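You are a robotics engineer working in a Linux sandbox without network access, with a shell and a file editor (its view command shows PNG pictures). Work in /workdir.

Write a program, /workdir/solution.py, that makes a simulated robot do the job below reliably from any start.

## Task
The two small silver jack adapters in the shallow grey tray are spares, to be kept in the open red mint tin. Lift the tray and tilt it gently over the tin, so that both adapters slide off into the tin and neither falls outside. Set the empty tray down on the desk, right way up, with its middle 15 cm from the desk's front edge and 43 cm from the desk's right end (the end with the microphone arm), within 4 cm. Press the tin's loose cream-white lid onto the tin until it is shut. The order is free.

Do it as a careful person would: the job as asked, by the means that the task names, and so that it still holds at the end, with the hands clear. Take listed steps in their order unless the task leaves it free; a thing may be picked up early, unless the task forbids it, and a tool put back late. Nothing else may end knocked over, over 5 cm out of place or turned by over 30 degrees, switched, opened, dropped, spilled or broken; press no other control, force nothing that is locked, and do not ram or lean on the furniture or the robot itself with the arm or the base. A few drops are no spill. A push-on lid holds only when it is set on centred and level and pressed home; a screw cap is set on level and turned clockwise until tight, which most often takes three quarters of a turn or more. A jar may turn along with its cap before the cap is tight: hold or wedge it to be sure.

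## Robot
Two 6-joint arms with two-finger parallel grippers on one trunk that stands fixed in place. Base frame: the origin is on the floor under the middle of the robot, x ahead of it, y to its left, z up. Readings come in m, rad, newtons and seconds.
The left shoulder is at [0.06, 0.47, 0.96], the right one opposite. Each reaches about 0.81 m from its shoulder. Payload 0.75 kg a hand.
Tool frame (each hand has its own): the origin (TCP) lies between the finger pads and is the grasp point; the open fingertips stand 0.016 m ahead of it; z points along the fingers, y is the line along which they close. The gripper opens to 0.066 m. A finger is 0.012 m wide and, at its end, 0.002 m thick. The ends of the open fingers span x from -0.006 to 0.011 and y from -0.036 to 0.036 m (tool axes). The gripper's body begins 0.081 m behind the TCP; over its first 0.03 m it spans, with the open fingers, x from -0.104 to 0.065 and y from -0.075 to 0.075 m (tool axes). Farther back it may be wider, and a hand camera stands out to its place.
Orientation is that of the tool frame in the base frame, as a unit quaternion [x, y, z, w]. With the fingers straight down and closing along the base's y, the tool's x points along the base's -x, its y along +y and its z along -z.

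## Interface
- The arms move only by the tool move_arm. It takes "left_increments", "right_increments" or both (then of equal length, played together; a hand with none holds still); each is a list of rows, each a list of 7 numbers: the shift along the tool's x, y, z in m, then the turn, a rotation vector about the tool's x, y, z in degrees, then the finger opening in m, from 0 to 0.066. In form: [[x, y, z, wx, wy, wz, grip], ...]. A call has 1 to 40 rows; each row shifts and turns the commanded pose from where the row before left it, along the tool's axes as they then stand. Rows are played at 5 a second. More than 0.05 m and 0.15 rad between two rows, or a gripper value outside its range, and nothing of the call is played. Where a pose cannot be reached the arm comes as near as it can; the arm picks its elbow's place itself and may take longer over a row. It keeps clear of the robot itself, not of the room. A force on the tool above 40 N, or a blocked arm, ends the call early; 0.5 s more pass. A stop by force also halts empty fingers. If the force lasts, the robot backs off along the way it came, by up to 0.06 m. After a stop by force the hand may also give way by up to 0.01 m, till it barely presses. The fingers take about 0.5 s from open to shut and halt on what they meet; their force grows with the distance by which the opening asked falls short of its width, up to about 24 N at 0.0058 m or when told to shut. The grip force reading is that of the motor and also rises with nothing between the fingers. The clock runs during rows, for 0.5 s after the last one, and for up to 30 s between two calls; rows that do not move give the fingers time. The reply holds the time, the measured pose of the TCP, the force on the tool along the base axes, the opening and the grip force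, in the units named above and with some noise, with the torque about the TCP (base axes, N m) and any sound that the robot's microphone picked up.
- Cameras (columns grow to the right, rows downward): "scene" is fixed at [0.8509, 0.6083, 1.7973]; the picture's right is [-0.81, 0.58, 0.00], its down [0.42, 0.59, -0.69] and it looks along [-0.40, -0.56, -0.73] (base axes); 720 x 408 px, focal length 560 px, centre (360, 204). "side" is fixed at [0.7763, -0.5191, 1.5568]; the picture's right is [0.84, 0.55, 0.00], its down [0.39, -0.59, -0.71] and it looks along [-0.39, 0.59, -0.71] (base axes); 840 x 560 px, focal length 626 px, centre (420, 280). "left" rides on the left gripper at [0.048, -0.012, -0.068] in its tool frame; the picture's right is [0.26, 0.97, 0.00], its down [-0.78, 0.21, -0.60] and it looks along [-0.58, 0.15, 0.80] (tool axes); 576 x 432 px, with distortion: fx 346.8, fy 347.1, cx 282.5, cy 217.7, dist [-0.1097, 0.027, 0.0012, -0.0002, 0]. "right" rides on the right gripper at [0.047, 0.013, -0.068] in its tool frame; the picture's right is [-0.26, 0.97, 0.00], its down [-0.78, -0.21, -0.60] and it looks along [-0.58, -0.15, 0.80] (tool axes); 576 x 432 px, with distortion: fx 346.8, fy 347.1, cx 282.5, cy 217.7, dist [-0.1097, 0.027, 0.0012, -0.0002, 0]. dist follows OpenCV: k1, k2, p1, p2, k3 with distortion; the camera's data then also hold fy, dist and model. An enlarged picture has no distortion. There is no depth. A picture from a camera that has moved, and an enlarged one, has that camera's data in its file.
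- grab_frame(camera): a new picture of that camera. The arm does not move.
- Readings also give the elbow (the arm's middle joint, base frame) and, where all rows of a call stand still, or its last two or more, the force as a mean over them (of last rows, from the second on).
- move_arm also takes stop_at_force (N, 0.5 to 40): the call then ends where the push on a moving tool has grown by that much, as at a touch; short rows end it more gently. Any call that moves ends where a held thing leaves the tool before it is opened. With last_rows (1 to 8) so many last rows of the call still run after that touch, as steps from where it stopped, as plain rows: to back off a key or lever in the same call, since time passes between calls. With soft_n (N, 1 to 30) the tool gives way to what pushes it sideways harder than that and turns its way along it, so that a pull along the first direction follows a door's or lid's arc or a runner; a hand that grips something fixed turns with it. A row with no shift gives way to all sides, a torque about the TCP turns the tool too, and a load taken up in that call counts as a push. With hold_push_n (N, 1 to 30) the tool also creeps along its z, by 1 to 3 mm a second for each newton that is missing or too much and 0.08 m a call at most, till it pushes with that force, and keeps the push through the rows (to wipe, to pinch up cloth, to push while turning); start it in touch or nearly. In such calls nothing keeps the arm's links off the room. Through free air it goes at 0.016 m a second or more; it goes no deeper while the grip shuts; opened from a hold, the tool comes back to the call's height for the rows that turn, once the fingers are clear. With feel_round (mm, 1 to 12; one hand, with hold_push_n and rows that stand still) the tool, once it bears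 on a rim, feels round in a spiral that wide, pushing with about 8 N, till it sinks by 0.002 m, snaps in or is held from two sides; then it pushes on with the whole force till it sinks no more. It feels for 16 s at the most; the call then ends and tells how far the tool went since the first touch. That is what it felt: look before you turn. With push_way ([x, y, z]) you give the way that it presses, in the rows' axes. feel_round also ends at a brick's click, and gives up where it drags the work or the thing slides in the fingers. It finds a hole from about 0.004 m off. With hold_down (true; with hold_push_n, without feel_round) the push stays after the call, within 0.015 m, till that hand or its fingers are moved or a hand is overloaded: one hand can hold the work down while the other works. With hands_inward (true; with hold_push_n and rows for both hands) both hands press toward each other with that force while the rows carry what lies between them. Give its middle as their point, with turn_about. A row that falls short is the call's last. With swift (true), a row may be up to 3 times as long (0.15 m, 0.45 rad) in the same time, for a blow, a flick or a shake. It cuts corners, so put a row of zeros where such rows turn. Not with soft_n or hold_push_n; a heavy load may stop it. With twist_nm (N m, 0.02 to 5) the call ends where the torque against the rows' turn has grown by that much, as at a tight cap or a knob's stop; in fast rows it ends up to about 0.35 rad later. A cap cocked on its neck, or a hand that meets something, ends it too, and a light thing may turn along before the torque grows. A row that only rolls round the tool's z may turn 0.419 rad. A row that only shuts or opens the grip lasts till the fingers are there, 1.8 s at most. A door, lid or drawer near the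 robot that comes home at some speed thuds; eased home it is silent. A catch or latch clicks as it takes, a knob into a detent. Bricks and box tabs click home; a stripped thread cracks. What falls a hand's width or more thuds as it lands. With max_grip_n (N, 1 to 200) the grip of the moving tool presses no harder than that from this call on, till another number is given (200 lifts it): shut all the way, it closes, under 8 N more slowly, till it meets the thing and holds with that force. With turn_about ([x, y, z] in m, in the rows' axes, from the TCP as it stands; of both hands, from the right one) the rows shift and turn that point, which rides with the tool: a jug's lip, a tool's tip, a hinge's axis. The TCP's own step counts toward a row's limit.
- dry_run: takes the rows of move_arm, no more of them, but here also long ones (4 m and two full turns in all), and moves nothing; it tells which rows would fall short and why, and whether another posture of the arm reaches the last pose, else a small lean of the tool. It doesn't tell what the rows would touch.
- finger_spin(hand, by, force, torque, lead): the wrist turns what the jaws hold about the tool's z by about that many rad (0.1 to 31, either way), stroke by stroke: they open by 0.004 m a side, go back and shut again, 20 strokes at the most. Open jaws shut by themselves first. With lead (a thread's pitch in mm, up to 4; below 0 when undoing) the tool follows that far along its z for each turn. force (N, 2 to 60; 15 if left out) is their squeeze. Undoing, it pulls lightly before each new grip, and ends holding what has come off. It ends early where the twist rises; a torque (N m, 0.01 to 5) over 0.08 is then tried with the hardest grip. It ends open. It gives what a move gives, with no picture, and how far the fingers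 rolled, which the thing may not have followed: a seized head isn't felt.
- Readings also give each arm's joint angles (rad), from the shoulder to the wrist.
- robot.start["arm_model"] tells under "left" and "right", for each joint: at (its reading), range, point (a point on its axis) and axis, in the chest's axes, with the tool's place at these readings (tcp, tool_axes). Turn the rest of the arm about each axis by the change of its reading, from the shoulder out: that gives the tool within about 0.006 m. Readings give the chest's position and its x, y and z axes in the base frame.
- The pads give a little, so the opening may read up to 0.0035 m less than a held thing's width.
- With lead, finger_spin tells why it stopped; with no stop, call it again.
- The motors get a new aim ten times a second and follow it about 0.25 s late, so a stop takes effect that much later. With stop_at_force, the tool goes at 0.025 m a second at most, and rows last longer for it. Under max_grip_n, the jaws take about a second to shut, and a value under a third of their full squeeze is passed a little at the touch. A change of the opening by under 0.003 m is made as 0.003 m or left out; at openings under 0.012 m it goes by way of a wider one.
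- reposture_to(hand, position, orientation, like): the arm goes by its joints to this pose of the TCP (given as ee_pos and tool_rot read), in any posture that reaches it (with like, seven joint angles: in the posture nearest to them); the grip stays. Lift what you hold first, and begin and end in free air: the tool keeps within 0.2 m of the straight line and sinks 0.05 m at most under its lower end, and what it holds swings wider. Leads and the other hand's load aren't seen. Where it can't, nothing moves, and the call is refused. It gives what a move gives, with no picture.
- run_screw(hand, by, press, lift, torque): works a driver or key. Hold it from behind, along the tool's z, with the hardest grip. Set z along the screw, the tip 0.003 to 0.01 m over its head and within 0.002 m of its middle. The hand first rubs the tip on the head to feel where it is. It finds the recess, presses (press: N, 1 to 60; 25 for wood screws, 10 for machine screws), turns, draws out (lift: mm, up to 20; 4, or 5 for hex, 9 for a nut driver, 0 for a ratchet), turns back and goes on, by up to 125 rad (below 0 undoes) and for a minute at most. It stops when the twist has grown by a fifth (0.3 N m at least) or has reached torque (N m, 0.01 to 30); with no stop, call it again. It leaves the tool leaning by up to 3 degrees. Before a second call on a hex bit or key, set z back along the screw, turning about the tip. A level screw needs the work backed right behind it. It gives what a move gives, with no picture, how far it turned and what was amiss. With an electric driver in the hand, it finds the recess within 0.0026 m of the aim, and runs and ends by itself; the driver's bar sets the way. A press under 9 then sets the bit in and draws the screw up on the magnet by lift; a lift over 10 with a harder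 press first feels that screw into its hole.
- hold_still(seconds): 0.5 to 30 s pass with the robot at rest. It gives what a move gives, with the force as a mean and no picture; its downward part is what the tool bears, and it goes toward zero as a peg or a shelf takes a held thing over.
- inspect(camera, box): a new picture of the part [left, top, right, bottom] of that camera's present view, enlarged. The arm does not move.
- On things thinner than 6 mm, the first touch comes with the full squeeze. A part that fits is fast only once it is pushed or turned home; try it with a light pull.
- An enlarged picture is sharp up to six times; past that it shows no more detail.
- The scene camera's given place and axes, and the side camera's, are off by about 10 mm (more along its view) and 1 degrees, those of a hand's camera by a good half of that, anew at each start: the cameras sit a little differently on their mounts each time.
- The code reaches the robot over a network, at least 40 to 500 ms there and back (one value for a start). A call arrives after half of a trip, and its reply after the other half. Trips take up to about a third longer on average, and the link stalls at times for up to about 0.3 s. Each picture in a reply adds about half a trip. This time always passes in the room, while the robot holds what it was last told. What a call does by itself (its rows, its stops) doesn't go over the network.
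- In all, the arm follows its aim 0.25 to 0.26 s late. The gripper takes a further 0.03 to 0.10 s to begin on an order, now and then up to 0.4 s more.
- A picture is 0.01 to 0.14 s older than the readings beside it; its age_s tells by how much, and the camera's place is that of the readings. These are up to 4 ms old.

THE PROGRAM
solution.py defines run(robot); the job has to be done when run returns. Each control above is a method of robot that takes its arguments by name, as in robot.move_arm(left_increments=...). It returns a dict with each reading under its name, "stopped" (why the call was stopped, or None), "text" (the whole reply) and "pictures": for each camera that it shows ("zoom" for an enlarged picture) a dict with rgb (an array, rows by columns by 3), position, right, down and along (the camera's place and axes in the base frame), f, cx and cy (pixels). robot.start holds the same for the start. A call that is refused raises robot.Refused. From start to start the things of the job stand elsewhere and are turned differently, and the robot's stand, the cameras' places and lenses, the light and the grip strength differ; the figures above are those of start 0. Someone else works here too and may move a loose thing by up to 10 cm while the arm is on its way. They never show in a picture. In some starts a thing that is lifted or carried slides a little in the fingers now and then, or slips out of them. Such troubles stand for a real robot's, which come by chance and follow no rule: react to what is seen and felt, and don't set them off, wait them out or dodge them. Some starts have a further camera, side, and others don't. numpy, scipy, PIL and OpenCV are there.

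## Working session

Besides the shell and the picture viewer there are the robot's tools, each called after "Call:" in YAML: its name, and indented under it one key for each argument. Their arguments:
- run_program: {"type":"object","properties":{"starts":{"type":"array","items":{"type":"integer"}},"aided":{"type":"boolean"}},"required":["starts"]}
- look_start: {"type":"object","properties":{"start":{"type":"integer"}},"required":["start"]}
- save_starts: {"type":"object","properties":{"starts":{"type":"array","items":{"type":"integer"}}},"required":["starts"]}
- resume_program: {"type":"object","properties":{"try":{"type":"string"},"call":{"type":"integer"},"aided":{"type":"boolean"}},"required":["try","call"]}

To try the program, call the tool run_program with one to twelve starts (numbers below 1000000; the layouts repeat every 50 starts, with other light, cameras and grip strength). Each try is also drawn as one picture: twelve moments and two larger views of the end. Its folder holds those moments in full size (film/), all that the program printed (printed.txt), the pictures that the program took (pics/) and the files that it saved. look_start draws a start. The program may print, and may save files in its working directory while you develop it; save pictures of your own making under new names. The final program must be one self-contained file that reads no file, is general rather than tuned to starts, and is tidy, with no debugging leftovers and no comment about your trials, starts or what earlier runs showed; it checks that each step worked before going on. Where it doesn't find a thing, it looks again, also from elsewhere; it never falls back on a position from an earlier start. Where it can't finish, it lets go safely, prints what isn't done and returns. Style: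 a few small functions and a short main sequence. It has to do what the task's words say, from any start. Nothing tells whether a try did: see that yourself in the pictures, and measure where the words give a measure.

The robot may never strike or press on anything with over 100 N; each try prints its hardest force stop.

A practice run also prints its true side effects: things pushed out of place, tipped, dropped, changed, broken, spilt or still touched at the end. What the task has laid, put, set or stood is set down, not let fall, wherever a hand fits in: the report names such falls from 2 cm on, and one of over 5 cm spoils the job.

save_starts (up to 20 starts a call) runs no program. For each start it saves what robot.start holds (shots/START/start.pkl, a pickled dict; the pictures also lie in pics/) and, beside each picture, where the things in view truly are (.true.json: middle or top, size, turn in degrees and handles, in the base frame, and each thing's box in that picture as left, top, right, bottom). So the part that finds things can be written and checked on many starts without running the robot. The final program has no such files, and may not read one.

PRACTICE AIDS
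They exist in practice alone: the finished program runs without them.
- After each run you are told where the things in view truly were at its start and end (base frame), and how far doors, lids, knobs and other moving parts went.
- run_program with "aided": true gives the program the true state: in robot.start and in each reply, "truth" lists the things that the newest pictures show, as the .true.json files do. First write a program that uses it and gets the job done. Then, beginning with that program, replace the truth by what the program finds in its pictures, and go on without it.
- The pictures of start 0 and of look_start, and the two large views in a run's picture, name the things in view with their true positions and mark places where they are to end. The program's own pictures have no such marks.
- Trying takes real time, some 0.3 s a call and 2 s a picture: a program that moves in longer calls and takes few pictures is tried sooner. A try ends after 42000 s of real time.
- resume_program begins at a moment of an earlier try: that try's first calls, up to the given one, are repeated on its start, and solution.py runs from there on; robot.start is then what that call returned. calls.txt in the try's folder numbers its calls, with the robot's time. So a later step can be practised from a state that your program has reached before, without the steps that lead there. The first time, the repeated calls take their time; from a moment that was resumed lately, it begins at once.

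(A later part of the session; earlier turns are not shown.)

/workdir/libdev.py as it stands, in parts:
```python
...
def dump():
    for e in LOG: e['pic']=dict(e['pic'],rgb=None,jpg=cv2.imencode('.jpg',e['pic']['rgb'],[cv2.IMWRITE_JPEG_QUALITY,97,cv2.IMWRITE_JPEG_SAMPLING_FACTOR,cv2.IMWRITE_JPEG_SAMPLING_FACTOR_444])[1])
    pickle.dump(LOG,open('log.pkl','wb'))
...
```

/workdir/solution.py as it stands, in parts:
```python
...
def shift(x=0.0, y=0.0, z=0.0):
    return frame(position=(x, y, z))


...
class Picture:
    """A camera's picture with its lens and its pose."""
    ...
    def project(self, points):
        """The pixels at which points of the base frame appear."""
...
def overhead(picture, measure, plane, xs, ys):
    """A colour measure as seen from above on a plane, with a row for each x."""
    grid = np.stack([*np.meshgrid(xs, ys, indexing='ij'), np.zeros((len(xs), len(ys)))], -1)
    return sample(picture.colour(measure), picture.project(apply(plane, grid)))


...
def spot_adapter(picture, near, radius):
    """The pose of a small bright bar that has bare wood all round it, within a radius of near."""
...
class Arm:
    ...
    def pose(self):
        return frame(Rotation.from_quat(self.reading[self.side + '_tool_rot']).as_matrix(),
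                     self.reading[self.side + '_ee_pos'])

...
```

```bash
cd /workdir && sed -n 300,800p runs/085_start345/calls.txt | awk '{printf "%s:%s ", $1, substr($4,1,4)} END {print ""}'; ls runs/085_start345/pics | grep png | tr '\n' ' '; ls *.py *.sh
```

```text
300:grab 301:insp 302:insp 303:move 304:grab 305:move 306:grab 307:move 308:move 309:move 310:move 311:move 312:move 313:move 314:move 315:move 316:move 317:move 318:move 319:move 320:move 321:move 322:move 323:move 324:move 325:move 326:move 327:move 328:move 329:move 330:move 331:move 332:move 333:move 334:move 335:move 336:move 337:move 338:move 339:move 340:move 341:move 342:move 343:move 344:move 345:move 346:move 347:move 348:grab 349:move 350:grab 351:move 352:grab 353:move 354:grab 355:move 356:grab 357:move 358:grab 359:move 360:grab 361:move 362:grab 363:move 364:grab 365:move 366:grab 367:move 368:grab 369:insp 370:insp 371:move 372:grab 373:insp 374:move 375:insp 376:move 377:move 378:move 379:move 380:move 381:move 382:move 383:move 384:move 385:move 386:move 387:move 388:move 389:move 390:move 391:move 392:move 393:move 394:move 395:move 396:move 397:move 398:move 399:move 400:move 401:move 402:move 403:move 404:move 405:move 406:move 407:grab 408:insp 409:insp 410:move 411:grab 412:move 413:grab 414:move 415:grab 416:move 417:grab 418:move 419:grab 420:move 421:grab 422:move 423:grab 424:move 425:grab 426:move 427:grab 428:move 429:grab 430:move 431:grab 432:insp 433:insp 434:move 435:move 436:grab 437:insp 438:move 439:grab 440:insp 441:move 442:move 443:grab 444:insp 445:move 446:insp 447:move 448:move 449:move 450:insp 451:move 452:move 453:move 454:move 455:move 456:move 457:move 458:move 459:move 460:move 461:move 462:move 463:move 464:move 465:move 466:move 467:move 468:move 469:move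 470:move 471:move 472:grab 473:insp 474:move 475:move 476:grab 477:insp 478:move 479:grab 480:insp 481:move 482:insp 483:move 484:move 485:move 486:move 487:move 488:move 489:move 490:move 491:move 492:move 493:move 494:move 495:grab 496:insp 497:move 498:move 499:move 500:move 501:move 502:move 503:move 504:move 505:move 506:move 507:grab 508:move 509:grab 510:move 511:grab 512:move 513:grab 514:move 515:grab 516:move 517:grab 518:move 519:grab 520:move 521:grab 522:move 523:grab 524:move 525:grab 526:move 527:grab 528:insp 529:insp 530:insp 531:insp 532:move 533:grab 534:insp 535:move 536:grab 537:insp 538:insp 539:move 540:grab 541:insp 542:move 543:insp 544:move 545:move 546:move 547:move 548:move 549:move 550:move 551:move 552:move 553:move 554:move 555:move 556:move 557:move 558:move 559:move 560:move 561:move 562:move 563:move 564:move 565:move 566:move 567:move 568:move 569:grab 570:insp 571:insp 572:move 573:grab 574:move 575:grab 576:move 577:grab 578:move 579:grab 580:move 581:grab 582:move 583:grab 584:move 585:grab 586:move 587:grab 588:insp 589:insp 590:move 591:move 592:grab 593:insp 594:move 595:move 596:grab 597:insp 598:move 599:insp 600:move 601:move 602:move 603:grab 604:move 605:grab 606:move 607:grab 608:move 609:grab 610:move 611:grab 612:move 613:grab 614:move 615:grab 616:move 617:grab 618:move 619:grab 620:move 621:grab 622:move 623:grab 624:move 625:grab 626:move 627:grab 628:move 629:grab 630:insp 631:insp 632:move 633:grab 634:move 635:grab 636:move 637:grab 638:move 639:grab 640:move 641:grab 642:move 643:grab 644:move 645:grab 646:move 647:grab 648:move 649:grab 650:move 651:grab 652:move 653:grab 654:insp 655:insp 656:move 657:move 658:grab 659:insp 660:move 661:grab 662:insp 663:move 664:move 665:grab 666:insp 667:move 668:insp 669:move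 670:move 671:move 672:move 673:insp 674:move 675:move 676:move 677:move 678:move 679:move 680:move 681:move 682:move 683:move 684:move 685:move 686:move 687:move 688:move 689:move 690:move 691:move 692:move 693:move 694:move 695:move 696:grab 697:insp 698:move 699:move 700:grab 701:insp 702:move 703:grab 704:insp 705:move 706:insp 707:move 708:move 709:move 710:move 711:move 712:move 713:move 714:move 715:move 716:move 717:move 718:move 719:move 720:grab 721:insp 722:move 723:move 724:move 725:move 726:move 727:move 728:move 729:move 730:move 731:grab 732:insp 733:insp 734:move 735:move 736:grab 737:insp 738:insp 739:move 740:move 741:grab 742:insp 743:insp 744:move 745:move 746:grab 747:insp 748:insp 749:move 750:move 751:grab 752:insp 753:insp 754:move 755:move 756:grab 757:insp 758:insp 759:move 760:move 761:grab 762:insp 763:insp 764:move 765:move 766:grab 767:insp 768:insp 769:move 770:move 771:grab 772:insp 773:insp 774:move 775:move 776:grab 777:insp 778:insp 779:move 780:move 781:move 782:move 783:move 784:move 785:move 786:move 787:move 788:move 789:move 790:move 791:move 792:move 793:move 794:move 795:move 796:move 797:move 798:grab 799:insp 800:insp 
000_left.png 000_right.png 000_scene.png 000_side.png 002_right.png 004_left.png 007_right.png 008_zoom.png 013_right.png 014_zoom.png 015_right.png 018_right.png 019_zoom.png 020_zoom.png 025_right.png 026_zoom.png 027_right.png 031_left.png 032_zoom.png 033_zoom.png 035_left.png 037_zoom.png 039_left.png 040_zoom.png 044_right.png 045_zoom.png 046_zoom.png 049_right.png 050_zoom.png 053_zoom.png 084_right.png 085_zoom.png 086_zoom.png 089_right.png 090_zoom.png 092_zoom.png 097_zoom.png 1026_right.png 1027_zoom.png 1029_right.png 1030_zoom.png 1032_zoom.png 1035_zoom.png 1052_right.png 1053_zoom.png 127_left.png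 128_zoom.png 132_right.png 133_zoom.png 135_right.png 136_zoom.png 139_zoom.png 153_left.png 154_zoom.png 167_right.png 170_right.png 172_right.png 173_zoom.png 174_zoom.png 175_zoom.png 176_zoom.png 179_right.png 180_zoom.png 181_zoom.png 182_zoom.png 184_zoom.png 186_right.png 187_zoom.png 190_right.png 191_zoom.png 192_zoom.png 194_right.png 196_right.png 212_right.png 214_right.png 216_right.png 218_right.png 220_right.png 222_right.png 224_right.png 225_zoom.png 227_zoom.png 229_right.png 231_right.png 259_right.png 261_right.png 263_right.png 265_right.png 267_right.png 270_right.png 272_right.png 273_zoom.png 274_zoom.png 276_right.png 278_right.png 292_right.png 294_right.png 296_right.png 298_right.png 301_right.png 303_right.png 305_right.png 306_zoom.png 307_zoom.png 309_right.png 311_right.png 327_right.png 329_right.png 331_right.png 334_right.png 336_right.png 338_right.png 340_right.png 341_zoom.png 342_zoom.png 344_right.png 346_right.png 390_right.png 392_right.png 394_right.png 396_right.png 399_right.png 401_right.png 403_right.png 405_right.png 407_right.png 409_right.png 411_right.png 412_zoom.png 413_zoom.png 415_right.png 416_zoom.png 418_zoom.png 452_right.png 453_zoom.png 454_zoom.png 456_right.png 458_right.png 460_right.png 462_right.png 464_right.png 466_right.png 468_right.png 471_right.png 473_right.png 475_right.png 477_right.png 478_zoom.png 479_zoom.png 482_left.png 483_zoom.png 485_left.png 486_zoom.png 489_right.png 490_zoom.png 493_zoom.png 497_zoom.png 520_left.png 521_zoom.png 524_right.png 525_zoom.png 527_right.png 528_zoom.png 530_zoom.png 543_left.png 544_zoom.png 556_right.png 558_right.png 560_right.png 562_right.png 564_right.png 566_right.png 569_right.png 571_right.png 573_right.png 575_right.png 577_right.png 578_zoom.png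 579_zoom.png 580_zoom.png 581_zoom.png 583_right.png 584_zoom.png 586_right.png 587_zoom.png 588_zoom.png 590_right.png 591_zoom.png 594_zoom.png 620_right.png 621_zoom.png 622_zoom.png 624_right.png 626_right.png 629_right.png 631_right.png 633_right.png 635_right.png 637_right.png 639_right.png 640_zoom.png 641_zoom.png 644_left.png 645_zoom.png 648_right.png 649_zoom.png 651_zoom.png 655_right.png 658_right.png 660_right.png 662_right.png 664_right.png 666_right.png 668_right.png 670_right.png 672_right.png 674_right.png 676_right.png 678_right.png 680_right.png 682_right.png 683_zoom.png 684_zoom.png 686_right.png 689_right.png 691_right.png 693_right.png 695_right.png 697_right.png 699_right.png 701_right.png 703_right.png 705_right.png 707_right.png 708_zoom.png 709_zoom.png 712_left.png 713_zoom.png 715_left.png 716_zoom.png 719_right.png 721_zoom.png 723_zoom.png 728_zoom.png 751_left.png 752_zoom.png 755_right.png 756_zoom.png 758_right.png 759_zoom.png 762_zoom.png 776_left.png 777_zoom.png 787_left.png 788_zoom.png 789_zoom.png 792_left.png 793_zoom.png 794_zoom.png 797_left.png 798_zoom.png 799_zoom.png 802_left.png 803_zoom.png 804_zoom.png 808_left.png 809_zoom.png 810_zoom.png 813_left.png 814_zoom.png 815_zoom.png 818_left.png 819_zoom.png 820_zoom.png 823_left.png 824_zoom.png 825_zoom.png 828_left.png 829_zoom.png 830_zoom.png 833_left.png 834_zoom.png 835_zoom.png 856_right.png 857_zoom.png 858_zoom.png 862_zoom.png 863_zoom.png 867_zoom.png 868_zoom.png 872_zoom.png 873_zoom.png 877_right.png 879_right.png 881_right.png 883_right.png 885_right.png 887_right.png 889_right.png 891_right.png 893_right.png 895_right.png 898_right.png 899_zoom.png 900_zoom.png 902_right.png 904_right.png 906_right.png 908_right.png 910_right.png 912_right.png 914_right.png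 916_right.png 918_right.png 920_right.png 922_right.png 923_zoom.png 924_zoom.png 926_right.png 927_zoom.png 928_zoom.png 931_left.png 932_zoom.png 938_zoom.png 939_zoom.png 942_zoom.png 943_zoom.png 947_zoom.png 948_zoom.png 952_left.png 953_zoom.png 955_zoom.png 970_left.png 975_zoom.png 979_zoom.png 980_zoom.png 988_zoom.png 989_zoom.png brief.sh
core.py
dev.py
e1.py
ed.py
exp1.py
exp2.py
exp3.py
exp4.py
exp5.py
final_v16.py
final_v17.py
kin.py
kin0.py
lay.py
lib.py
libdev.py
lint.py
mk.sh
pick.py
pours.py
poursim.py
scan.py
sheet.py
show.py
showlog.py
solution.py
t1.py
t10.py
t100.py
t101.py
t102.py
t103.py
t104.py
t105.py
t106.py
t107.py
t108.py
t109.py
t11.py
t110.py
t111.py
t112.py
t113.py
t114.py
t115.py
t116.py
t117.py
t118.py
t119.py
t12.py
t120.py
t121.py
t122.py
t123.py
t124.py
t125.py
t126.py
t127.py
t128.py
t129.py
t13.py
t130.py
t131.py
t14.py
t140.py
t141.py
t142.py
t143.py
t144.py
t145.py
t146.py
t147.py
t148.py
t15.py
t150.py
t151.py
t152.py
t153.py
t154.py
t16.py
t160.py
t161.py
t162.py
t163.py
t164.py
t165.py
t166.py
t167.py
t168.py
t169.py
t17.py
t170.py
t171.py
t172.py
t173.py
t174.py
t18.py
t19.py
t2.py
t20.py
t21.py
t22.py
t23.py
t24.py
t25.py
t26.py
t27.py
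t28.py
t29.py
t3.py
t30.py
t31.py
t32.py
t33.py
t34.py
t35.py
t36.py
t37.py
t38.py
t38b.py
t39.py
t4.py
t40.py
t41.py
t42.py
t43.py
t44.py
t45.py
t46.py
t47.py
t48.py
t49.py
t5.py
t50.py
t51.py
t52.py
t53.py
t54.py
t55.py
t56.py
t57.py
t58.py
t59.py
t6.py
t60.py
t61.py
t62.py
t63.py
t64.py
t65.py
t66.py
t67.py
t68.py
t69.py
t7.py
t70.py
t72.py
t73.py
t74.py
t75.py
t76.py
t77.py
t78.py
t79.py
t8.py
t80.py
t81.py
t82.py
t83.py
t84.py
t85.py
t86.py
t87.py
t88.py
t89.py
t9.py
t90.py
t91.py
t92.py
t93.py
t94.py
t95.py
t96.py
t97.py
t98.py
t99.py
tab.py
vis.py
wide.py
```

View /workdir/runs/085_start345/film.png

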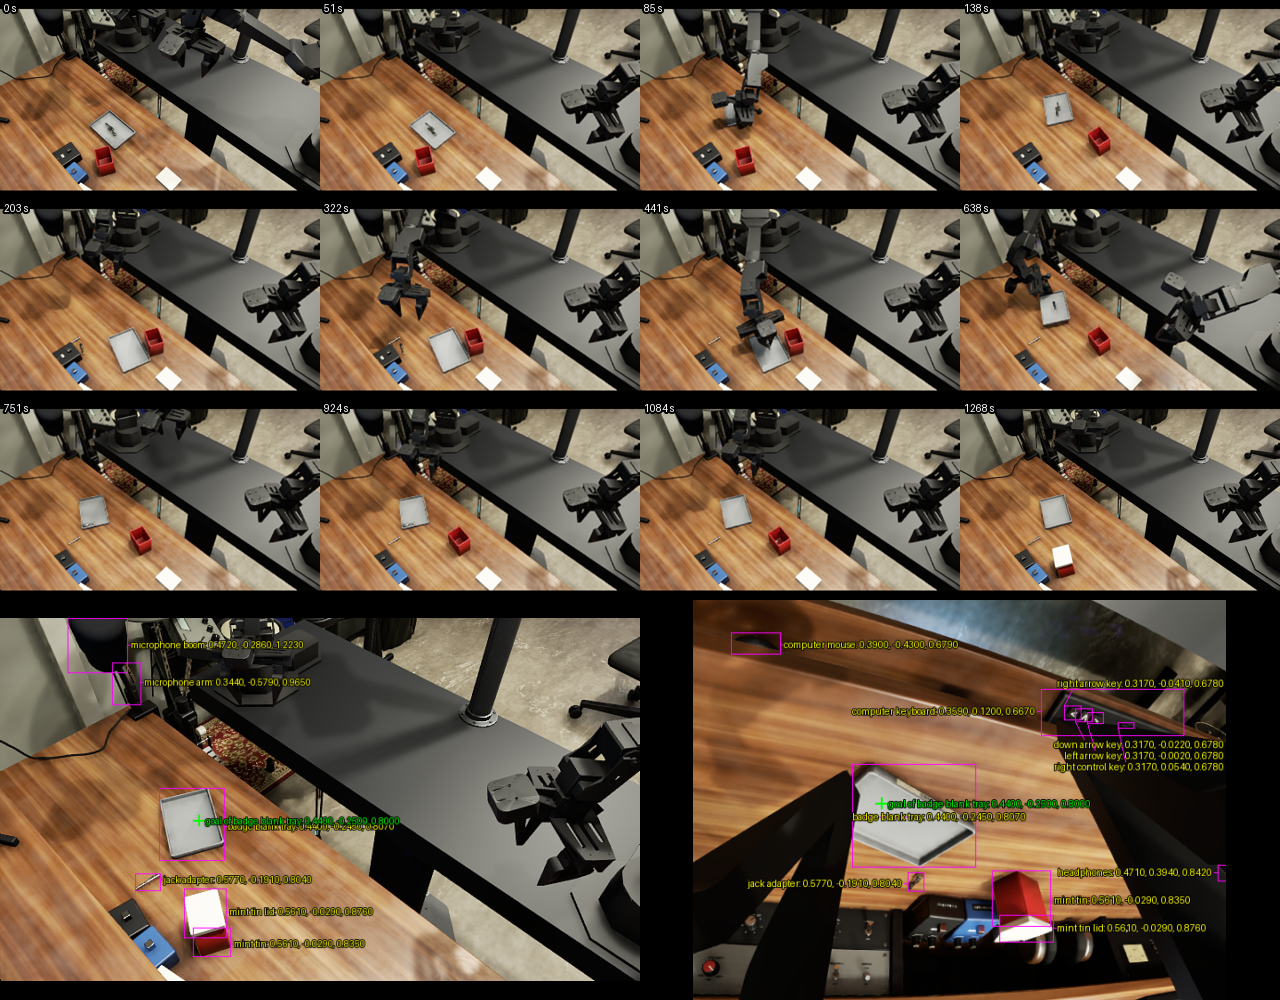

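```bash
cd /workdir && cat runs/085_start345/pics/877_right.json; cat > t180.py <<'EOF'
import json, sys, numpy as np, cv2
from PIL import Image
import solution as S
def load(run, name):
    d = json.load(open(f'{run}/pics/{name}.json'))
    d['rgb'] = np.array(Image.open(f'{run}/pics/{name}.png').convert('RGB'))
    return d
if __name__ == '__main__':
    run = 'runs/085_start345'
    ims = []
    for n in (877, 879, 881, 883, 885, 887, 889, 891, 893, 895):
        d = load(run, f'{n}_right')
        p = S.Picture(d)
        im = d['rgb'].copy()
        px = p.project(np.array([[0.577, -0.191, 0.804]]))[0]
        cv2.circle(im, tuple(int(v) for v in px), 30, (0, 255, 0), 1)
        cv2.putText(im, str(n), (5, 20), 0, 0.7, (255, 255, 0), 2)
        ims.append(im)
    ims += [ims[0] * 0] * 2
    Image.fromarray(np.vstack([np.hstack(ims[i:i + 3]) for i in range(0, 12, 3)])).save('v/s345.png')
EOF
python3 t180.py
```

```text
{"position": [0.1167, -0.2409, 1.1505], "right": [0.0071, 0.9999, 0.0144], "down": [0.7196, -0.0152, 0.6942], "along": [0.6944, 0.0054, -0.7196], "f": 346.8, "cx": 282.5, "cy": 217.7, "fy": 347.1, "dist": [-0.1097, 0.027, 0.0012, -0.0002, 0], "model": "radial", "age_s": 0.132}
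```

View /workdir/v/s345.png

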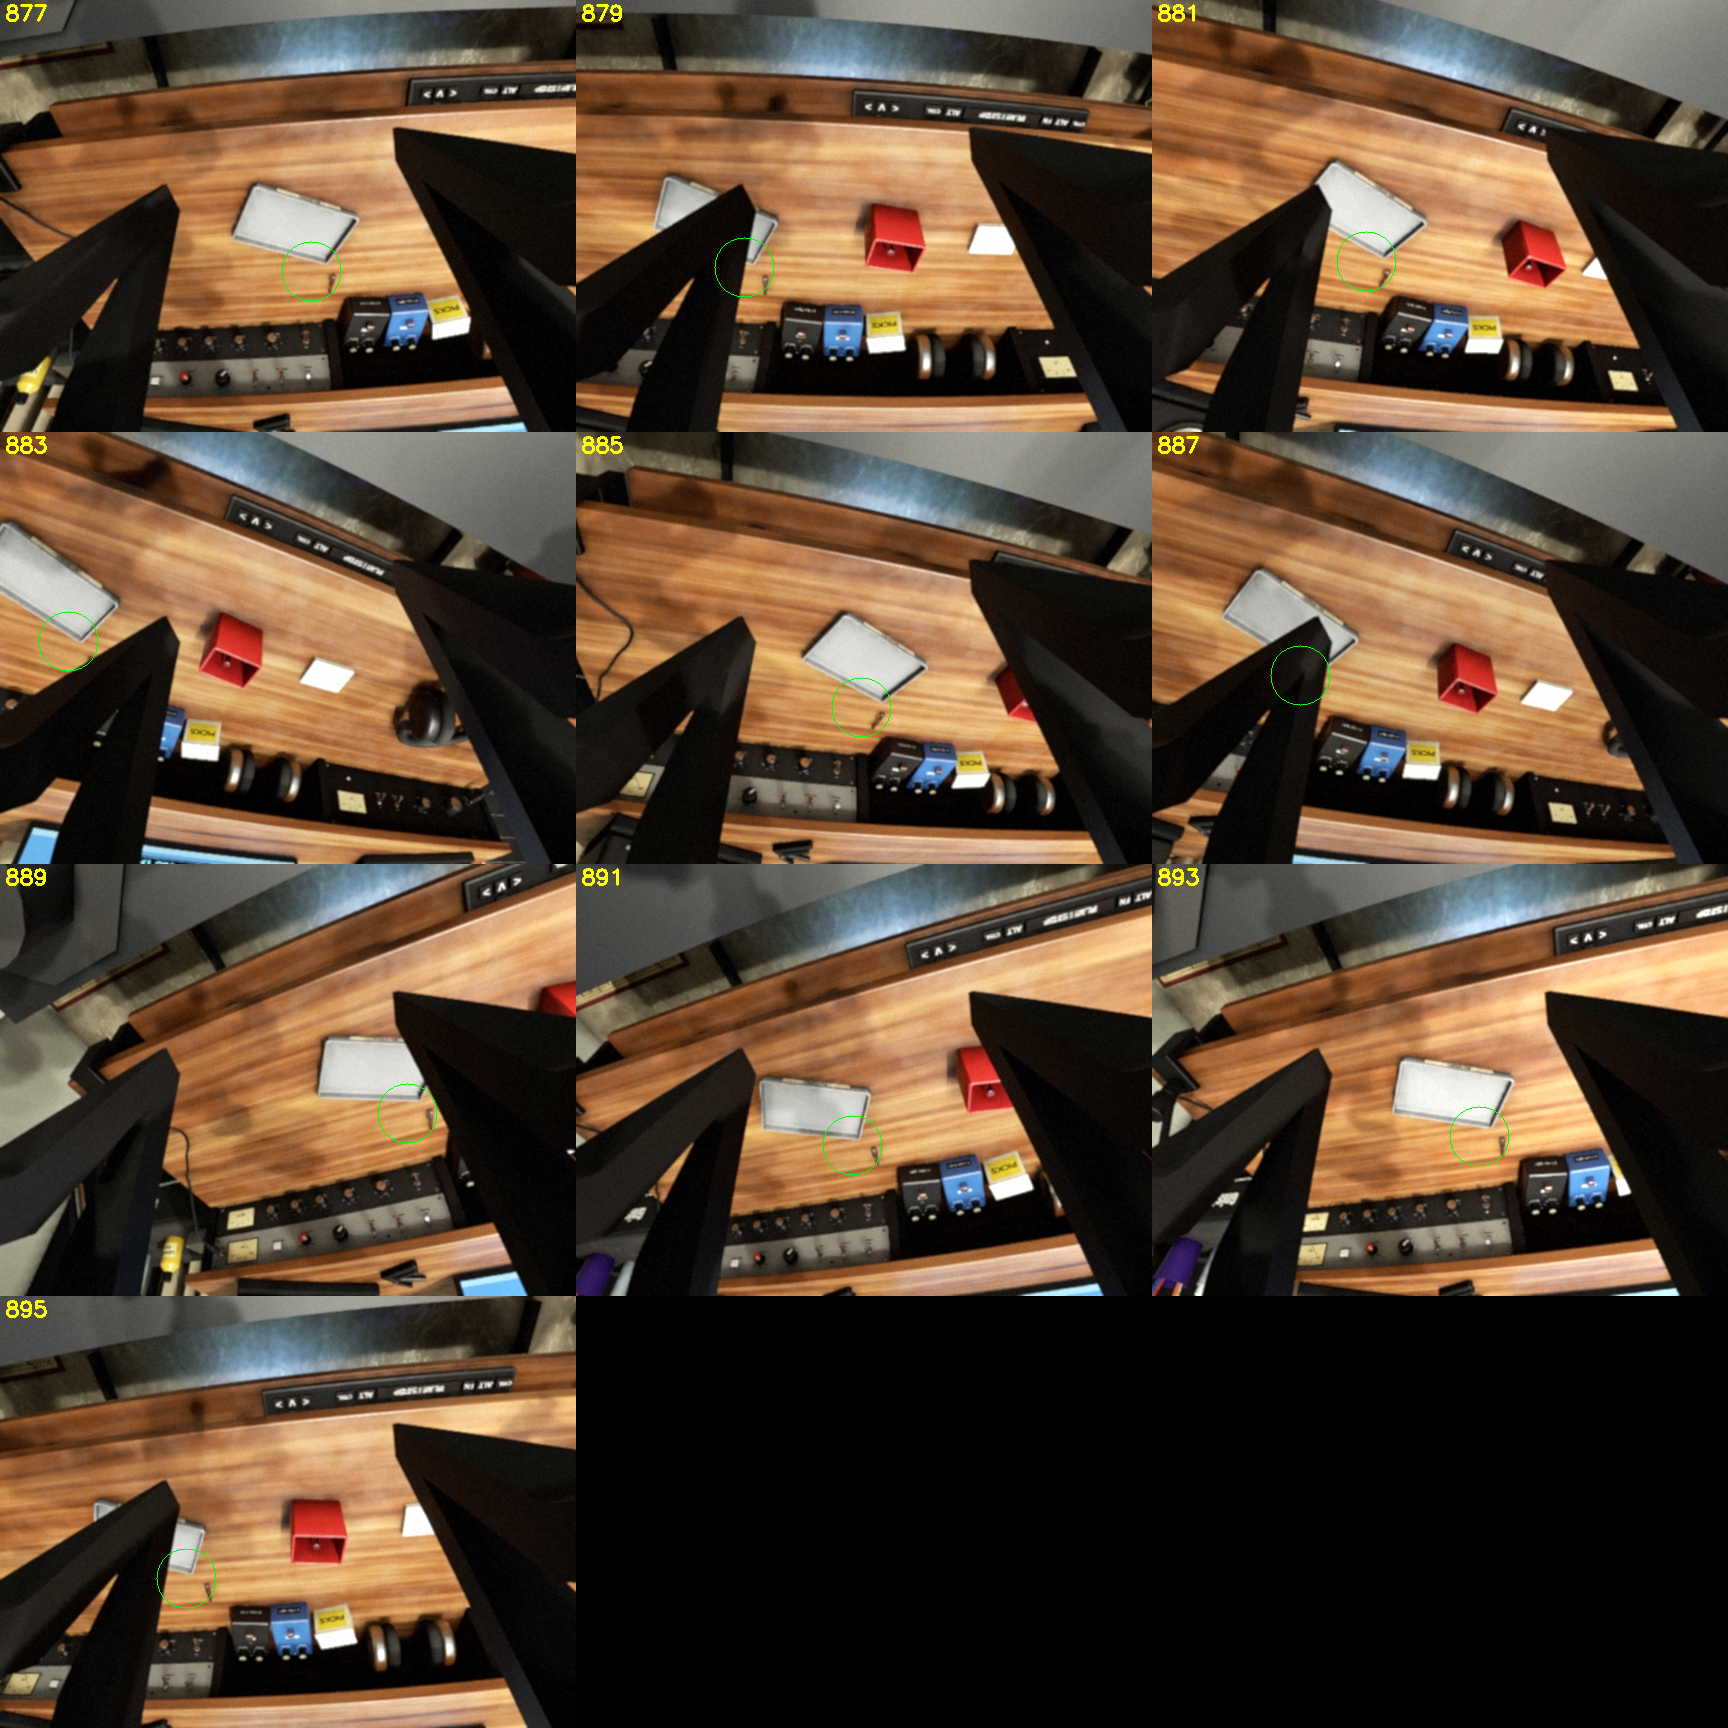

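```bash
cd /workdir && grep -l "spot_adapter" t*.py; ls runs | wc -l; ls runs | sed 's/_.*//' | uniq -c | tail -30; cat mk.sh; cat ed.py; sed -n 1,200p dev.py
```

```text
359
      1 056
     12 057
      1 058
      1 059
     12 060
     11 061
     12 062
     11 063
     12 064
     10 065
      2 066
      4 067
     12 068
     12 069
      1 070
      1 071
      1 072
      1 073
      8 074
     10 075
     12 076
      1 077
      1 078
      1 079
      1 080
      1 081
     10 082
     12 083
      8 084
     12 085
#!/bin/bash
cd /workdir; cat src/[a-z]_*.py > lib.py
if [ -n "$1" ]; then cat lib.py src/dev.py src/$1.py > solution.py; else cp lib.py solution.py; fi
cat lib.py src/dev.py > libdev.py
python3 -c "import solution"
def sub(f,a,b):
    f='/workdir/src/'+f
    s=open(f).read(); assert s.count(a)==1,(f,a,s.count(a)); open(f,'w').write(s.replace(a,b))
def tr(robot,names=('mint tin','mint tin lid')):
    t=robot.grab_frame(camera='scene')['truth']
    print('TRUTH',[(x['name'][-4:],x['centre'],x['yaw'],x['tilt']) for x in t if x['name'] in names]);return {'truth':t}
def zoomat(robot,cam,p,half=0.06):
    v=View(robot.grab_frame(camera=cam)['pictures'][cam]);P=apply(inv(v.T),np.array(p));c=v.pixels(P);m=max(half*v.K[0,0]/P[2],35)
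    robot.inspect(camera=cam,box=[int(x) for x in(c[0]-m*1.5,c[1]-m,c[0]+m*1.5,c[1]+m)])
def resume(robot):
    r=robot.hold_still(seconds=0.5);r['pictures']={h:robot.grab_frame(camera=h)['pictures'][h] for h in SIDE}
    class W: start=r;move_arm=robot.move_arm;grab_frame=robot.grab_frame;inspect=robot.inspect
    return Arm(W,'left'),Arm(W,'right')
def extra(r): return [l for l in r['text'].split('\n') if not l.startswith(('time','left','right','chest','stops so'))]
```

```bash
cd /workdir && for f in $(grep -l "spot_adapter" t*.py | tail -4); do echo "== $f"; cat $f; done
```

```text
(no output)
```

```bash
cd /workdir && grep -l -i "adapter" t*.py | tr '\n' ' '; ls -t t*.py | head -12; cat src/dev.py; ls src; cat src/log.py; df -h . | tail -1; nproc
```

```text
t107.py t150.py t152.py t22.py t30.py t31.py t5.py t63.py t64.py t73.py t91.py tab.py t180.py
t174.py
t173.py
t172.py
t171.py
t170.py
t169.py
t168.py
t167.py
t166.py
t165.py
t164.py


# ---- dev
import pickle
np.set_printoptions(precision=4,suppress=True,linewidth=200)
LOG=[];TRUTH={}
def show(T): return 'mm %s deg %s'%((T[:3,3]*1000).round(1),Rotation.from_matrix(T[:3,:3]).as_euler('xyz',degrees=True).round(1))
NAMES={'tin':'mint tin','lid':'mint tin lid','tray':'badge blank tray'}
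def true(n,truth=None):
    t=[t for t in (truth or TRUTH['all'].values()) if t['name']==NAMES.get(n,n)][0]
    return shift(*(np.array(t['centre'])-[0,0,t['size'][2]/2]))@turn('z',t['yaw'])
class Spy:
    def __init__(s,robot):
        s.robot=robot;s.start=robot.start;s.Refused=robot.Refused;TRUTH['all']={};s.note(robot.start);s.n=0
    def note(s,r):
        for t in r.get('truth') or []: TRUTH['all'][t['name']]=t
        if r.get('truth'): TRUTH['last']=r['truth']
        for k,p in (r.get('pictures') or {}).items(): TRUTH['pic']=p
        TRUTH['time']=r.get('time_s')
        for line in r.get('text','').split('\n'):
            if 'say' in globals() and any(w in line.lower() for w in ('click','thud','sound','heard','slip')): say('SOUND',line[:200])
    def __getattr__(s,k):
        f=getattr(s.robot,k)
        def g(**a):
            r=f(**a);s.note(r);s.n+=1;TRUTH['call']=s.n;return r
        return g
def keep(tag,picture,**k): LOG.append(dict(tag=tag,pic=TRUTH['pic'],pose=picture.pose,truth=dict(TRUTH['all']),last=TRUTH.get('last'),**k))
def dump():
    for e in LOG: e['pic']=dict(e['pic'],rgb=None,jpg=cv2.imencode('.jpg',e['pic']['rgb'],[cv2.IMWRITE_JPEG_QUALITY,97,cv2.IMWRITE_JPEG_SAMPLING_FACTOR,cv2.IMWRITE_JPEG_SAMPLING_FACTOR_444])[1])
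    pickle.dump(LOG,open('log.pkl','wb'))
def tr(robot,names=('mint tin','mint tin lid'),cam='scene'):
    t=robot.grab_frame(camera=cam)['truth']
    print('TRUTH',[(x['name'][-4:],x['centre'],x['yaw'],x['tilt']) for x in t if x['name'] in names]);return t
a_geometry.py
b_vision.py
c_arm.py
d_steps.py
dev.py
e_job.py
exp10.py
exp11.py
exp12.py
exp13.py
exp14.py
exp15.py
exp16.py
exp17.py
exp18.py
exp19.py
exp20.py
exp21.py
exp22.py
exp23.py
exp24.py
exp5.py
exp6.py
exp7.py
exp8.py
exp9.py
log.py
tmp13.py

import sys,traceback,time
_fit,_marks,_run,_corner,_refine=fit,adapters_along,run,desk_corner,refine
OUT=open('trace.txt','w')
def say(*a): print(TRUTH.get('call'),*a,file=OUT,flush=True)
def mm(v): return ','.join('%.0f'%(x*1000) for x in v)
def show(T): return mm(T[:3,3])+'/'+','.join('%.0f'%a for a in Rotation.from_matrix(T[:3,:3]).as_euler('xyz',degrees=True))
def fit(picture,shape,guess,span=0.02,turns=(0,),axis='z',sway=0.08,hidden=None,shown=0.2):
    T,q=_fit(picture,shape,guess,span,turns,axis,sway,hidden,shown)
    f=sys._getframe(3);tag=f.f_code.co_name if f.f_code.co_name!='find' else f.f_back.f_code.co_name
    name='tilted' if shape is TILTED_TRAY else shape.name
    keep(tag,picture,T=T,shape=name,seen=q,guess=guess,span=span,turns=turns,sway=sway,hidden=hidden,call=TRUTH['call'])
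    try: t=true(shape.name);e='E %s/%.0f'%(mm(apply(T,(0,0,shape.height/2))-apply(t,(0,0,shape.height/2))),heading(inv(facing(t,T))@T))
    except Exception: e=''
    say('#%d'%(len(LOG)-1),tag,name,'%.2f'%q,show(T),'G',mm((T-guess)[:3,3]),e)
    return T,q
_fingers=fit_fingers
def fit_fingers(picture,tool,opening):
    T,q=_fingers(picture,tool,opening)
    keep('cal',picture,seen=q,tool=T);say('#%d'%(len(LOG)-1),'cal %.2f'%q,mm((inv(picture.pose)@tool-inv(picture.pose)@T)[:3,3]))
    return T,q
def probe(eye,angle):
    t=eye.robot.grab_frame(camera='left').get('truth')
    if not t: return
    g=lambda n:[x for x in t if x['name']==n]
    if not(g('mint tin') and g('badge blank tray')): return
    tin=facing(true('tin',t),WORK);tr_=g('badge blank tray')[0];th=tr_['tilt'];c=apply(inv(tin),tr_['centre']);R=turn('x',-th)
    lip=c+apply(R,(0,.0475,.007));low=c[2]+min(apply(R,(0,.05,.007))[2],apply(R,(0,.05,-.007))[2])-.07
    say('POUR',angle,th,'tin',mm(tin[:2,3]),'lip',mm(lip[:2]),'gap',mm([low]),'ad',[mm(apply(inv(tin),x['centre'])) for x in g('jack adapter')])
_bar=spot_adapter
def spot_adapter(picture,near,radius):
    try: T=_bar(picture,near,radius)
    except Trouble: keep('bar',picture);say('#%d'%(len(LOG)-1),'bar none');raise
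    keep('bar',picture,T=T,shape='adapter');say('#%d'%(len(LOG)-1),'bar',show(T));return T
def adapters_along(picture,tray):
    m=_marks(picture,tray);keep('marks',picture,T=tray,shape='tray',seen=m[0] if m else 0);say('#%d'%(len(LOG)-1),'marks',m and mm(m));return m
_below=reddish_below
def reddish_below(picture,lid):
    r=_below(picture,lid);keep('below',picture,T=lid,shape='lid',seen=r);say('#%d'%(len(LOG)-1),'below',r);return r
_red=red_unchanged
def red_unchanged(a,b):
    r=_red(a,b);say('red_unchanged %.2f'%r);return r
_rings=holds_two
def holds_two(picture,tin):
    n=_rings(picture,tin);keep('above',picture,T=tin,shape='tin',seen=n);say('#%d'%(len(LOG)-1),'rings',n);return n
_sight=sight
def sight(arm,shape,guess,least,span=0.02,**o):
    if shape is TILTED_TRAY: probe(arm,sys._getframe(1).f_locals['angle'])
    return _sight(arm,shape,guess,least,span,**o)
def desk_corner(picture,tray):
    keep('desk',picture,T=tray,shape='tray');return _corner(picture,tray)
def wrap(cls,name,after=None):
    f=getattr(cls,name)
    def g(s,*a,**k):
        try: r=f(s,*a,**k)
        except Trouble as t: say(name,'TROUBLE',t);raise
        if after: after(s,r,*a,**k)
        return r
    g.__name__=name;setattr(cls,name,g)
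def state():
    return [(n,mm(true(n)[:3,3]),round(heading(true(n)))) for n in('tin','lid') if NAMES[n] in TRUTH['all']]
wrap(Arm,'touch_down',lambda s,r,goal,*a:say('touch',s.side,mm((s.pose-goal)[:3,3]),round(s.reading[s.side+'_contact_force'][2])))
wrap(Arm,'grip',lambda s,r,w:say('grip',s.side,s.width))
wrap(Arm,'press',lambda s,r:say('press',s.reading['stopped']))
MOV=open('moves.txt','w')
def mv(s,r,*a,**k):
    f=sys._getframe(3);n=f.f_code.co_name+'<'+f.f_back.f_code.co_name+'<'+f.f_back.f_back.f_code.co_name
    print(TRUTH['call'],s.side[0],n,'pose',','.join('%.1f'%(x*1000) for x in s.pose[:3,3]),'cmd-pose',mm((s.command-s.pose)[:3,3]),'F',np.round(s.reading[s.side+'_contact_force']).astype(int).tolist(),'q',np.degrees(s.reading[s.side+'_joint angles']).round().astype(int).tolist(),'lag',s.lag.round(1).tolist(),'w',s.width,file=MOV,flush=True)
wrap(Arm,'move',mv)
wrap(Arm,'anchor',lambda s,r:say('ANCHOR',s.side,mm(s.pose[:3,3]),mm((s.command-s.pose)[:3,3]),sys._getframe(6).f_code.co_name))
_move=Arm.move
def move(s,*poses,**k):
    if s.side=='right' and poses and 'studio desk' in TRUTH['all']:
        P=[s.command,*poses];way=[T for A,B in zip(P,P[1:]) for T in between(A,B,.02)]
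        g=cdist(np.vstack([forearm('right',T) for T in way]),MICROPHONE+np.r_[TRUTH['all']['studio desk']['top']]-(.18,.172,0)).min()
        if g<.088: say('MIC',round(g*1000),sys._getframe(1).f_code.co_name)
    return _move(s,*poses,**k)
Arm.move=move
wrap(Job,'take',lambda s,r,shape,p:say('took',shape.name,r[0].side,'lean %.0f'%(180-tilt(r[0].grasp)),'to',show(r[0].way[-1]) if r[0].way else ''))
def deskrel(): return mm(true('tray')[:2,3]-np.array(TRUTH['all']['studio desk']['top'][:2])+[.18,.72]) if 'studio desk' in TRUTH['all'] else ''
wrap(Job,'view_desk',lambda s,r,*a:say('DESK',a[1:],'tray rel',show(inv(r[1])@r[0]),'true',deskrel()))
wrap(Job,'examine_tray',lambda s,r:say('TRAY miss',s.goal is not None and show(inv(s.goal)@s.at['tray']),'true',deskrel()))
wrap(Job,'attempt',lambda s,r,step,*a:say('==== STEP',step.__name__,r,state()))
def lidprobe(s,r,*a):
    t=s.arms['left'].robot.grab_frame(camera='left').get('truth')
    if t:
        try: say('LIDON',show(inv(facing(true('tin',t),WORK))@facing(true('lid',t),WORK)))
        except Exception: pass
wrap(Job,'set_lid',lidprobe)
wrap(Arm,'play',lambda s,r,*a: r and say('STOP',s.side,'elbow %.0f'%s.joints[2],r[:80]))
def run(robot):
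    try: _run(Spy(robot))
    finally: dump()
/dev/vda        252G   18G   64G  22% /
2
```

```bash
cd /workdir && for r in runs/0[5-8]*; do n=$(grep -c -i "adapters are not both\|held thing left" $r/printed.txt 2>/dev/null); if [ "$n" != "0" ]; then echo "$r $n $(ls $r/pics 2>/dev/null | wc -l) $(grep -c 'held thing left' $r/printed.txt)"; fi; done
```

```text
runs/050_start71 1 326 1
runs/050_start76 2 310 2
runs/057_start104 2 310 2
runs/057_start87 1 282 1
runs/057_start89 1 252 1
runs/060_start100 2 490 2
runs/060_start104 1 250 1
runs/060_start105 1 246 1
runs/060_start109 1 294 1
runs/061_start100 2 422 2
runs/061_start112 1 286 1
runs/062_start130 1 264 1
runs/062_start133 1 256 1
runs/063_start136 1 288 1
runs/063_start138 1 312 1
runs/063_start150 1 264 1
runs/063_start153 1 270 1
runs/063_start154 1 304 1
runs/064_start151 1 308 1
runs/064_start156 4 342 4
runs/064_start159 1 290 1
runs/064_start164 1 242 1
runs/065_start41 3 270 3
runs/065_start44 2 228 2
runs/065_start46 1 246 1
runs/067_start94 1 252 1
runs/068_start175 1 304 1
runs/068_start178 2 252 2
runs/068_start186 1 206 1
runs/068_start290 1 250 1
runs/069_start200 1 872 1
runs/069_start203 1 294 1
runs/069_start213 2 326 2
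runs/069_start215 3 292 3
runs/070_start200 1 6 1
runs/073_start200 1 6 1
runs/074_start200 2 338 2
runs/074_start213 2 416 2
runs/075_start104 1 278 1
runs/075_start136 3 380 3
runs/075_start138 1 352 1
runs/075_start156 2 334 2
runs/075_start200 3 466 3
runs/075_start213 2 338 2
runs/075_start215 1 278 1
runs/076_start326 2 454 2
runs/082_start151 1 280 1
runs/083_start331 1 240 1
runs/083_start332 1 306 0
runs/083_start338 1 282 0
runs/083_start342 2 370 2
runs/085_start345 3 676 2
runs/085_start354 1 324 0
```

```bash
cd /workdir && cat > t181.py <<'EOF'
import json, sys, numpy as np, cv2
from PIL import Image
import solution as S
from t180 import load
run = 'runs/085_start345'
rows = []
for n in (167,170,194,229,276,877, 879, 881, 885, 889, 891, 893):
    d = load(run, f'{n}_right')
    p = S.Picture(d)
    steps = np.arange(-0.08, 0.08, 0.001)
    plane = S.shift(0.585, -0.15, 0.805)
    rgb = np.dstack([np.nan_to_num(S.overhead(p, lambda r,g,b,k=k:(r,g,b)[k], plane, steps, steps)) for k in range(3)])
    ims = [rgb]
    for m, lo, hi in ((S.greyness,0,1),(S.woodiness,0,0.7),(lambda r,g,b:np.log(np.maximum(r-b,0)+15),3,5.5)):
        im = np.nan_to_num(S.overhead(p, m, plane, steps, steps))
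        ims.append(np.dstack([np.clip((im-lo)/(hi-lo),0,1)*255]*3))
    im = np.uint8(np.vstack(ims)); cv2.putText(im, str(n), (5, 20), 0, 0.6, (255, 255, 0), 2)
    rows.append(im)
Image.fromarray(np.hstack(rows)).save('v/s345b.png')
EOF
python3 t181.py
```

```text
(no output)
```

View /workdir/v/s345b.png

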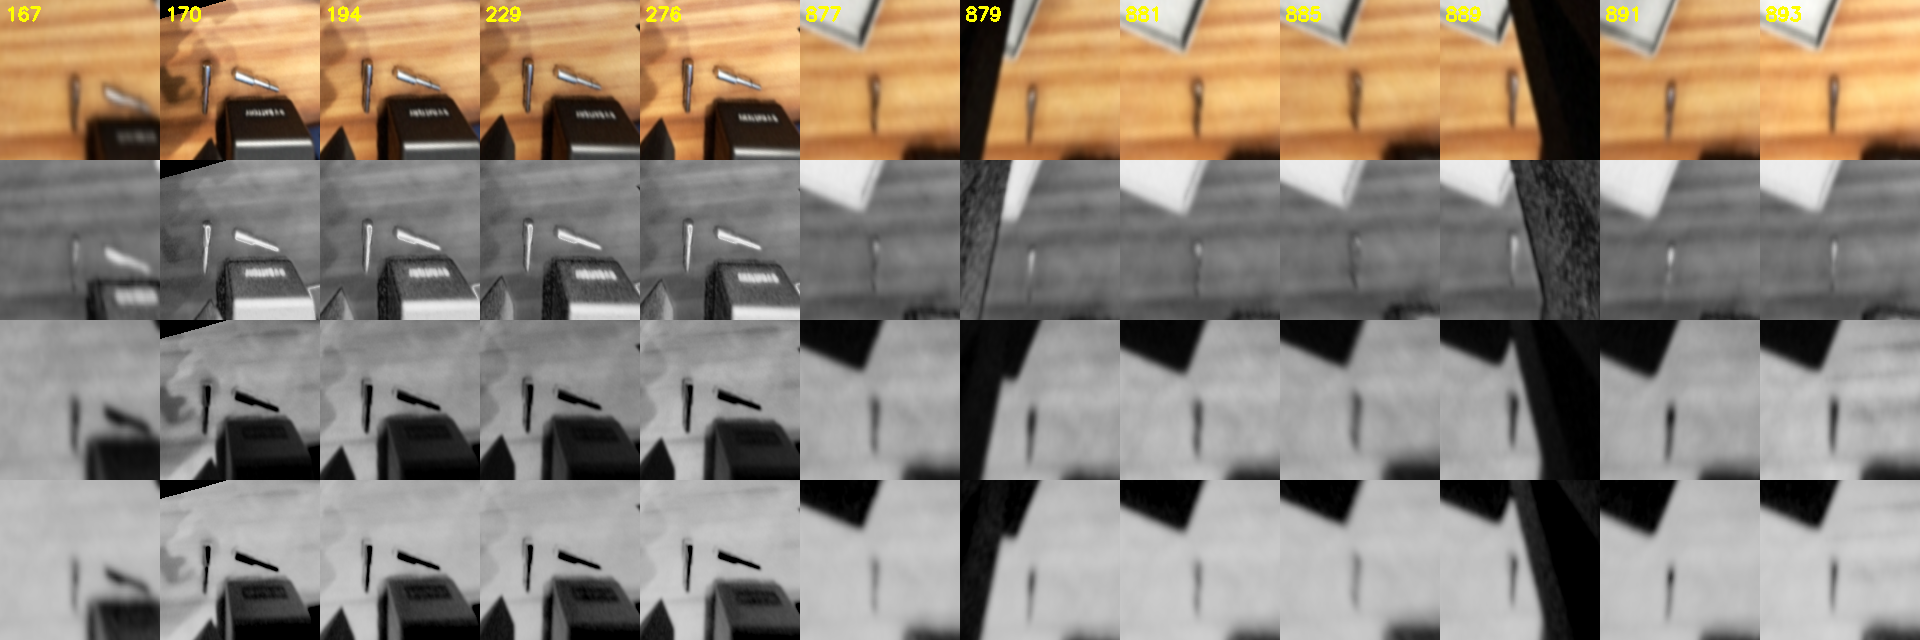

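```bash
cd /workdir && cat > t182.py <<'EOF'
import json, sys, glob, os, pickle, numpy as np, cv2
from PIL import Image
import solution as S
from solution import *
from t180 import load
def cands(picture, near, radius, rel=0.3):
    steps, origin = np.arange(-radius - 0.04, radius + 0.04, 0.001), shift(*near[:3, 3])
    plane = origin @ shift(z=0.005)
    wood = np.nan_to_num(overhead(picture, woodiness, plane, steps, steps))
    grey = np.nan_to_num(overhead(picture, greyness, plane, steps, steps))
    rgb = np.dstack([np.nan_to_num(overhead(picture, lambda r,g,b,k=k:(r,g,b)[k], plane, steps, steps)) for k in range(3)])
    around = cv2.morphologyEx(wood, cv2.MORPH_CLOSE, cv2.getStructuringElement(cv2.MORPH_ELLIPSE, (17, 17)))
    bars = np.uint8((wood < (1 - rel) * around) & (around > 0.2))
    out = []
    for contour in cv2.findContours(bars, cv2.RETR_EXTERNAL, cv2.CHAIN_APPROX_NONE)[0]:
        middle, sides, angle = cv2.minAreaRect(contour)
        y, x = steps[0] + 0.001 * np.array(middle)
        if 25 < max(sides) < 58 and 3 < min(sides) < 15 and np.hypot(x, y) < radius:
            box = np.int32(cv2.boxPoints((middle, np.add(sides, 16), angle)))
            rim = cv2.polylines(np.zeros_like(bars), [box], True, 1) > 0
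            inside = cv2.fillPoly(np.zeros_like(bars), [contour], 1) > 0
            bare = (wood[rim] > 0.7 * np.median(around[inside])).mean()
            c = np.int32(middle)
            crop = np.uint8(np.pad(rgb, ((40,40),(40,40),(0,0)))[c[1]:c[1]+80, c[0]:c[0]+80])
            out.append(dict(x=x+near[0,3], y=y+near[1,3], L=max(sides), W=min(sides), bare=bare,
                            grey=np.percentile(grey[inside], 80), dg=np.percentile(grey[inside], 80)-np.median(grey[rim]),
                            depth=1-np.percentile(wood[inside],20)/np.median(around[inside]), crop=crop))
    return out
if __name__ == '__main__':
    res = []
    runs = ['069_start200','074_start200','075_start200','085_start345','083_start332','083_start338','085_start354'] + [f'085_start{k}' for k in (343,344,346,347,348,349,350,351,352,353)] + [f'083_start{k}' for k in (331,333,335,336,337,339,340,341,342)]
    for r in runs:
        fs = sorted(glob.glob(f'runs/{r}/pics/*_right.png'), key=lambda f:int(os.path.basename(f).split('_')[0]))
        for f in fs:
            n = os.path.basename(f)[:-4]
            p = Picture(load('runs/'+r, n))
            try: old = spot_adapter(p, shift(0.47,-0.13,0.8), 0.3)[:2,3]
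            except Trouble: old = None
            cs = cands(p, shift(0.47,-0.13,0.8), 0.3)
            res.append((r, n, p.pose[2,3], old, cs))
    pickle.dump(res, open('cands.pkl','wb'))
    print(len(res), sum(len(c[4]) for c in res), sum(sum(k['bare']>0.7 for k in c[4]) for c in res), sum(c[3] is not None for c in res))
EOF
time python3 t182.py
cat > t183.py <<'EOF'
import pickle, numpy as np, cv2
from PIL import Image
res = pickle.load(open('cands.pkl','rb'))
L = [(r,n,z,old,k) for r,n,z,old,cs in res for k in cs if k['bare']>0.6]
L.sort(key=lambda e:-e[4]['bare'])
tiles=[]
for r,n,z,old,k in L:
    t=np.zeros((112,80,3),np.uint8); t[:80]=k['crop']
    o = old is not None and np.hypot(old[0]-k['x'],old[1]-k['y'])<0.01
    cv2.putText(t,r[-3:]+' '+n.split('_')[0],(0,89),0,0.33,(0,255,0) if o else (255,255,0),1)
    cv2.putText(t,'b%.2f g%.2f'%(k['bare'],k['dg']),(0,99),0,0.33,(255,255,255),1)
    cv2.putText(t,'%d %d d%.2f'%(k['L'],k['W'],k['depth']),(0,109),0,0.33,(255,255,255),1)
    tiles.append(t)
print(len(tiles))
tiles+= [tiles[0]*0]*(-len(tiles)%22)
Image.fromarray(np.vstack([np.hstack(tiles[i:i+22]) for i in range(0,len(tiles),22)])).save('v/cands.png')
EOF
python3 t183.py
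```

```text
822 961 851 30
887
real	3m8.210s
user	2m23.405s
sys	0m50.880s
```

View /workdir/v/cands.png

```text
read_image /workdir/v/cands.png failed: ret.returncode=1, ret.stderr=b'convert: the picture is 1760x4592 pixels; each side may be at most 4096\n'
```

```bash
cd /workdir && python3 - <<'EOF'
from PIL import Image
im=Image.open('v/cands.png'); im.crop((0,0,1760,112*9)).save('v/cands_a.png')
EOF
```

```text
(no output)
```

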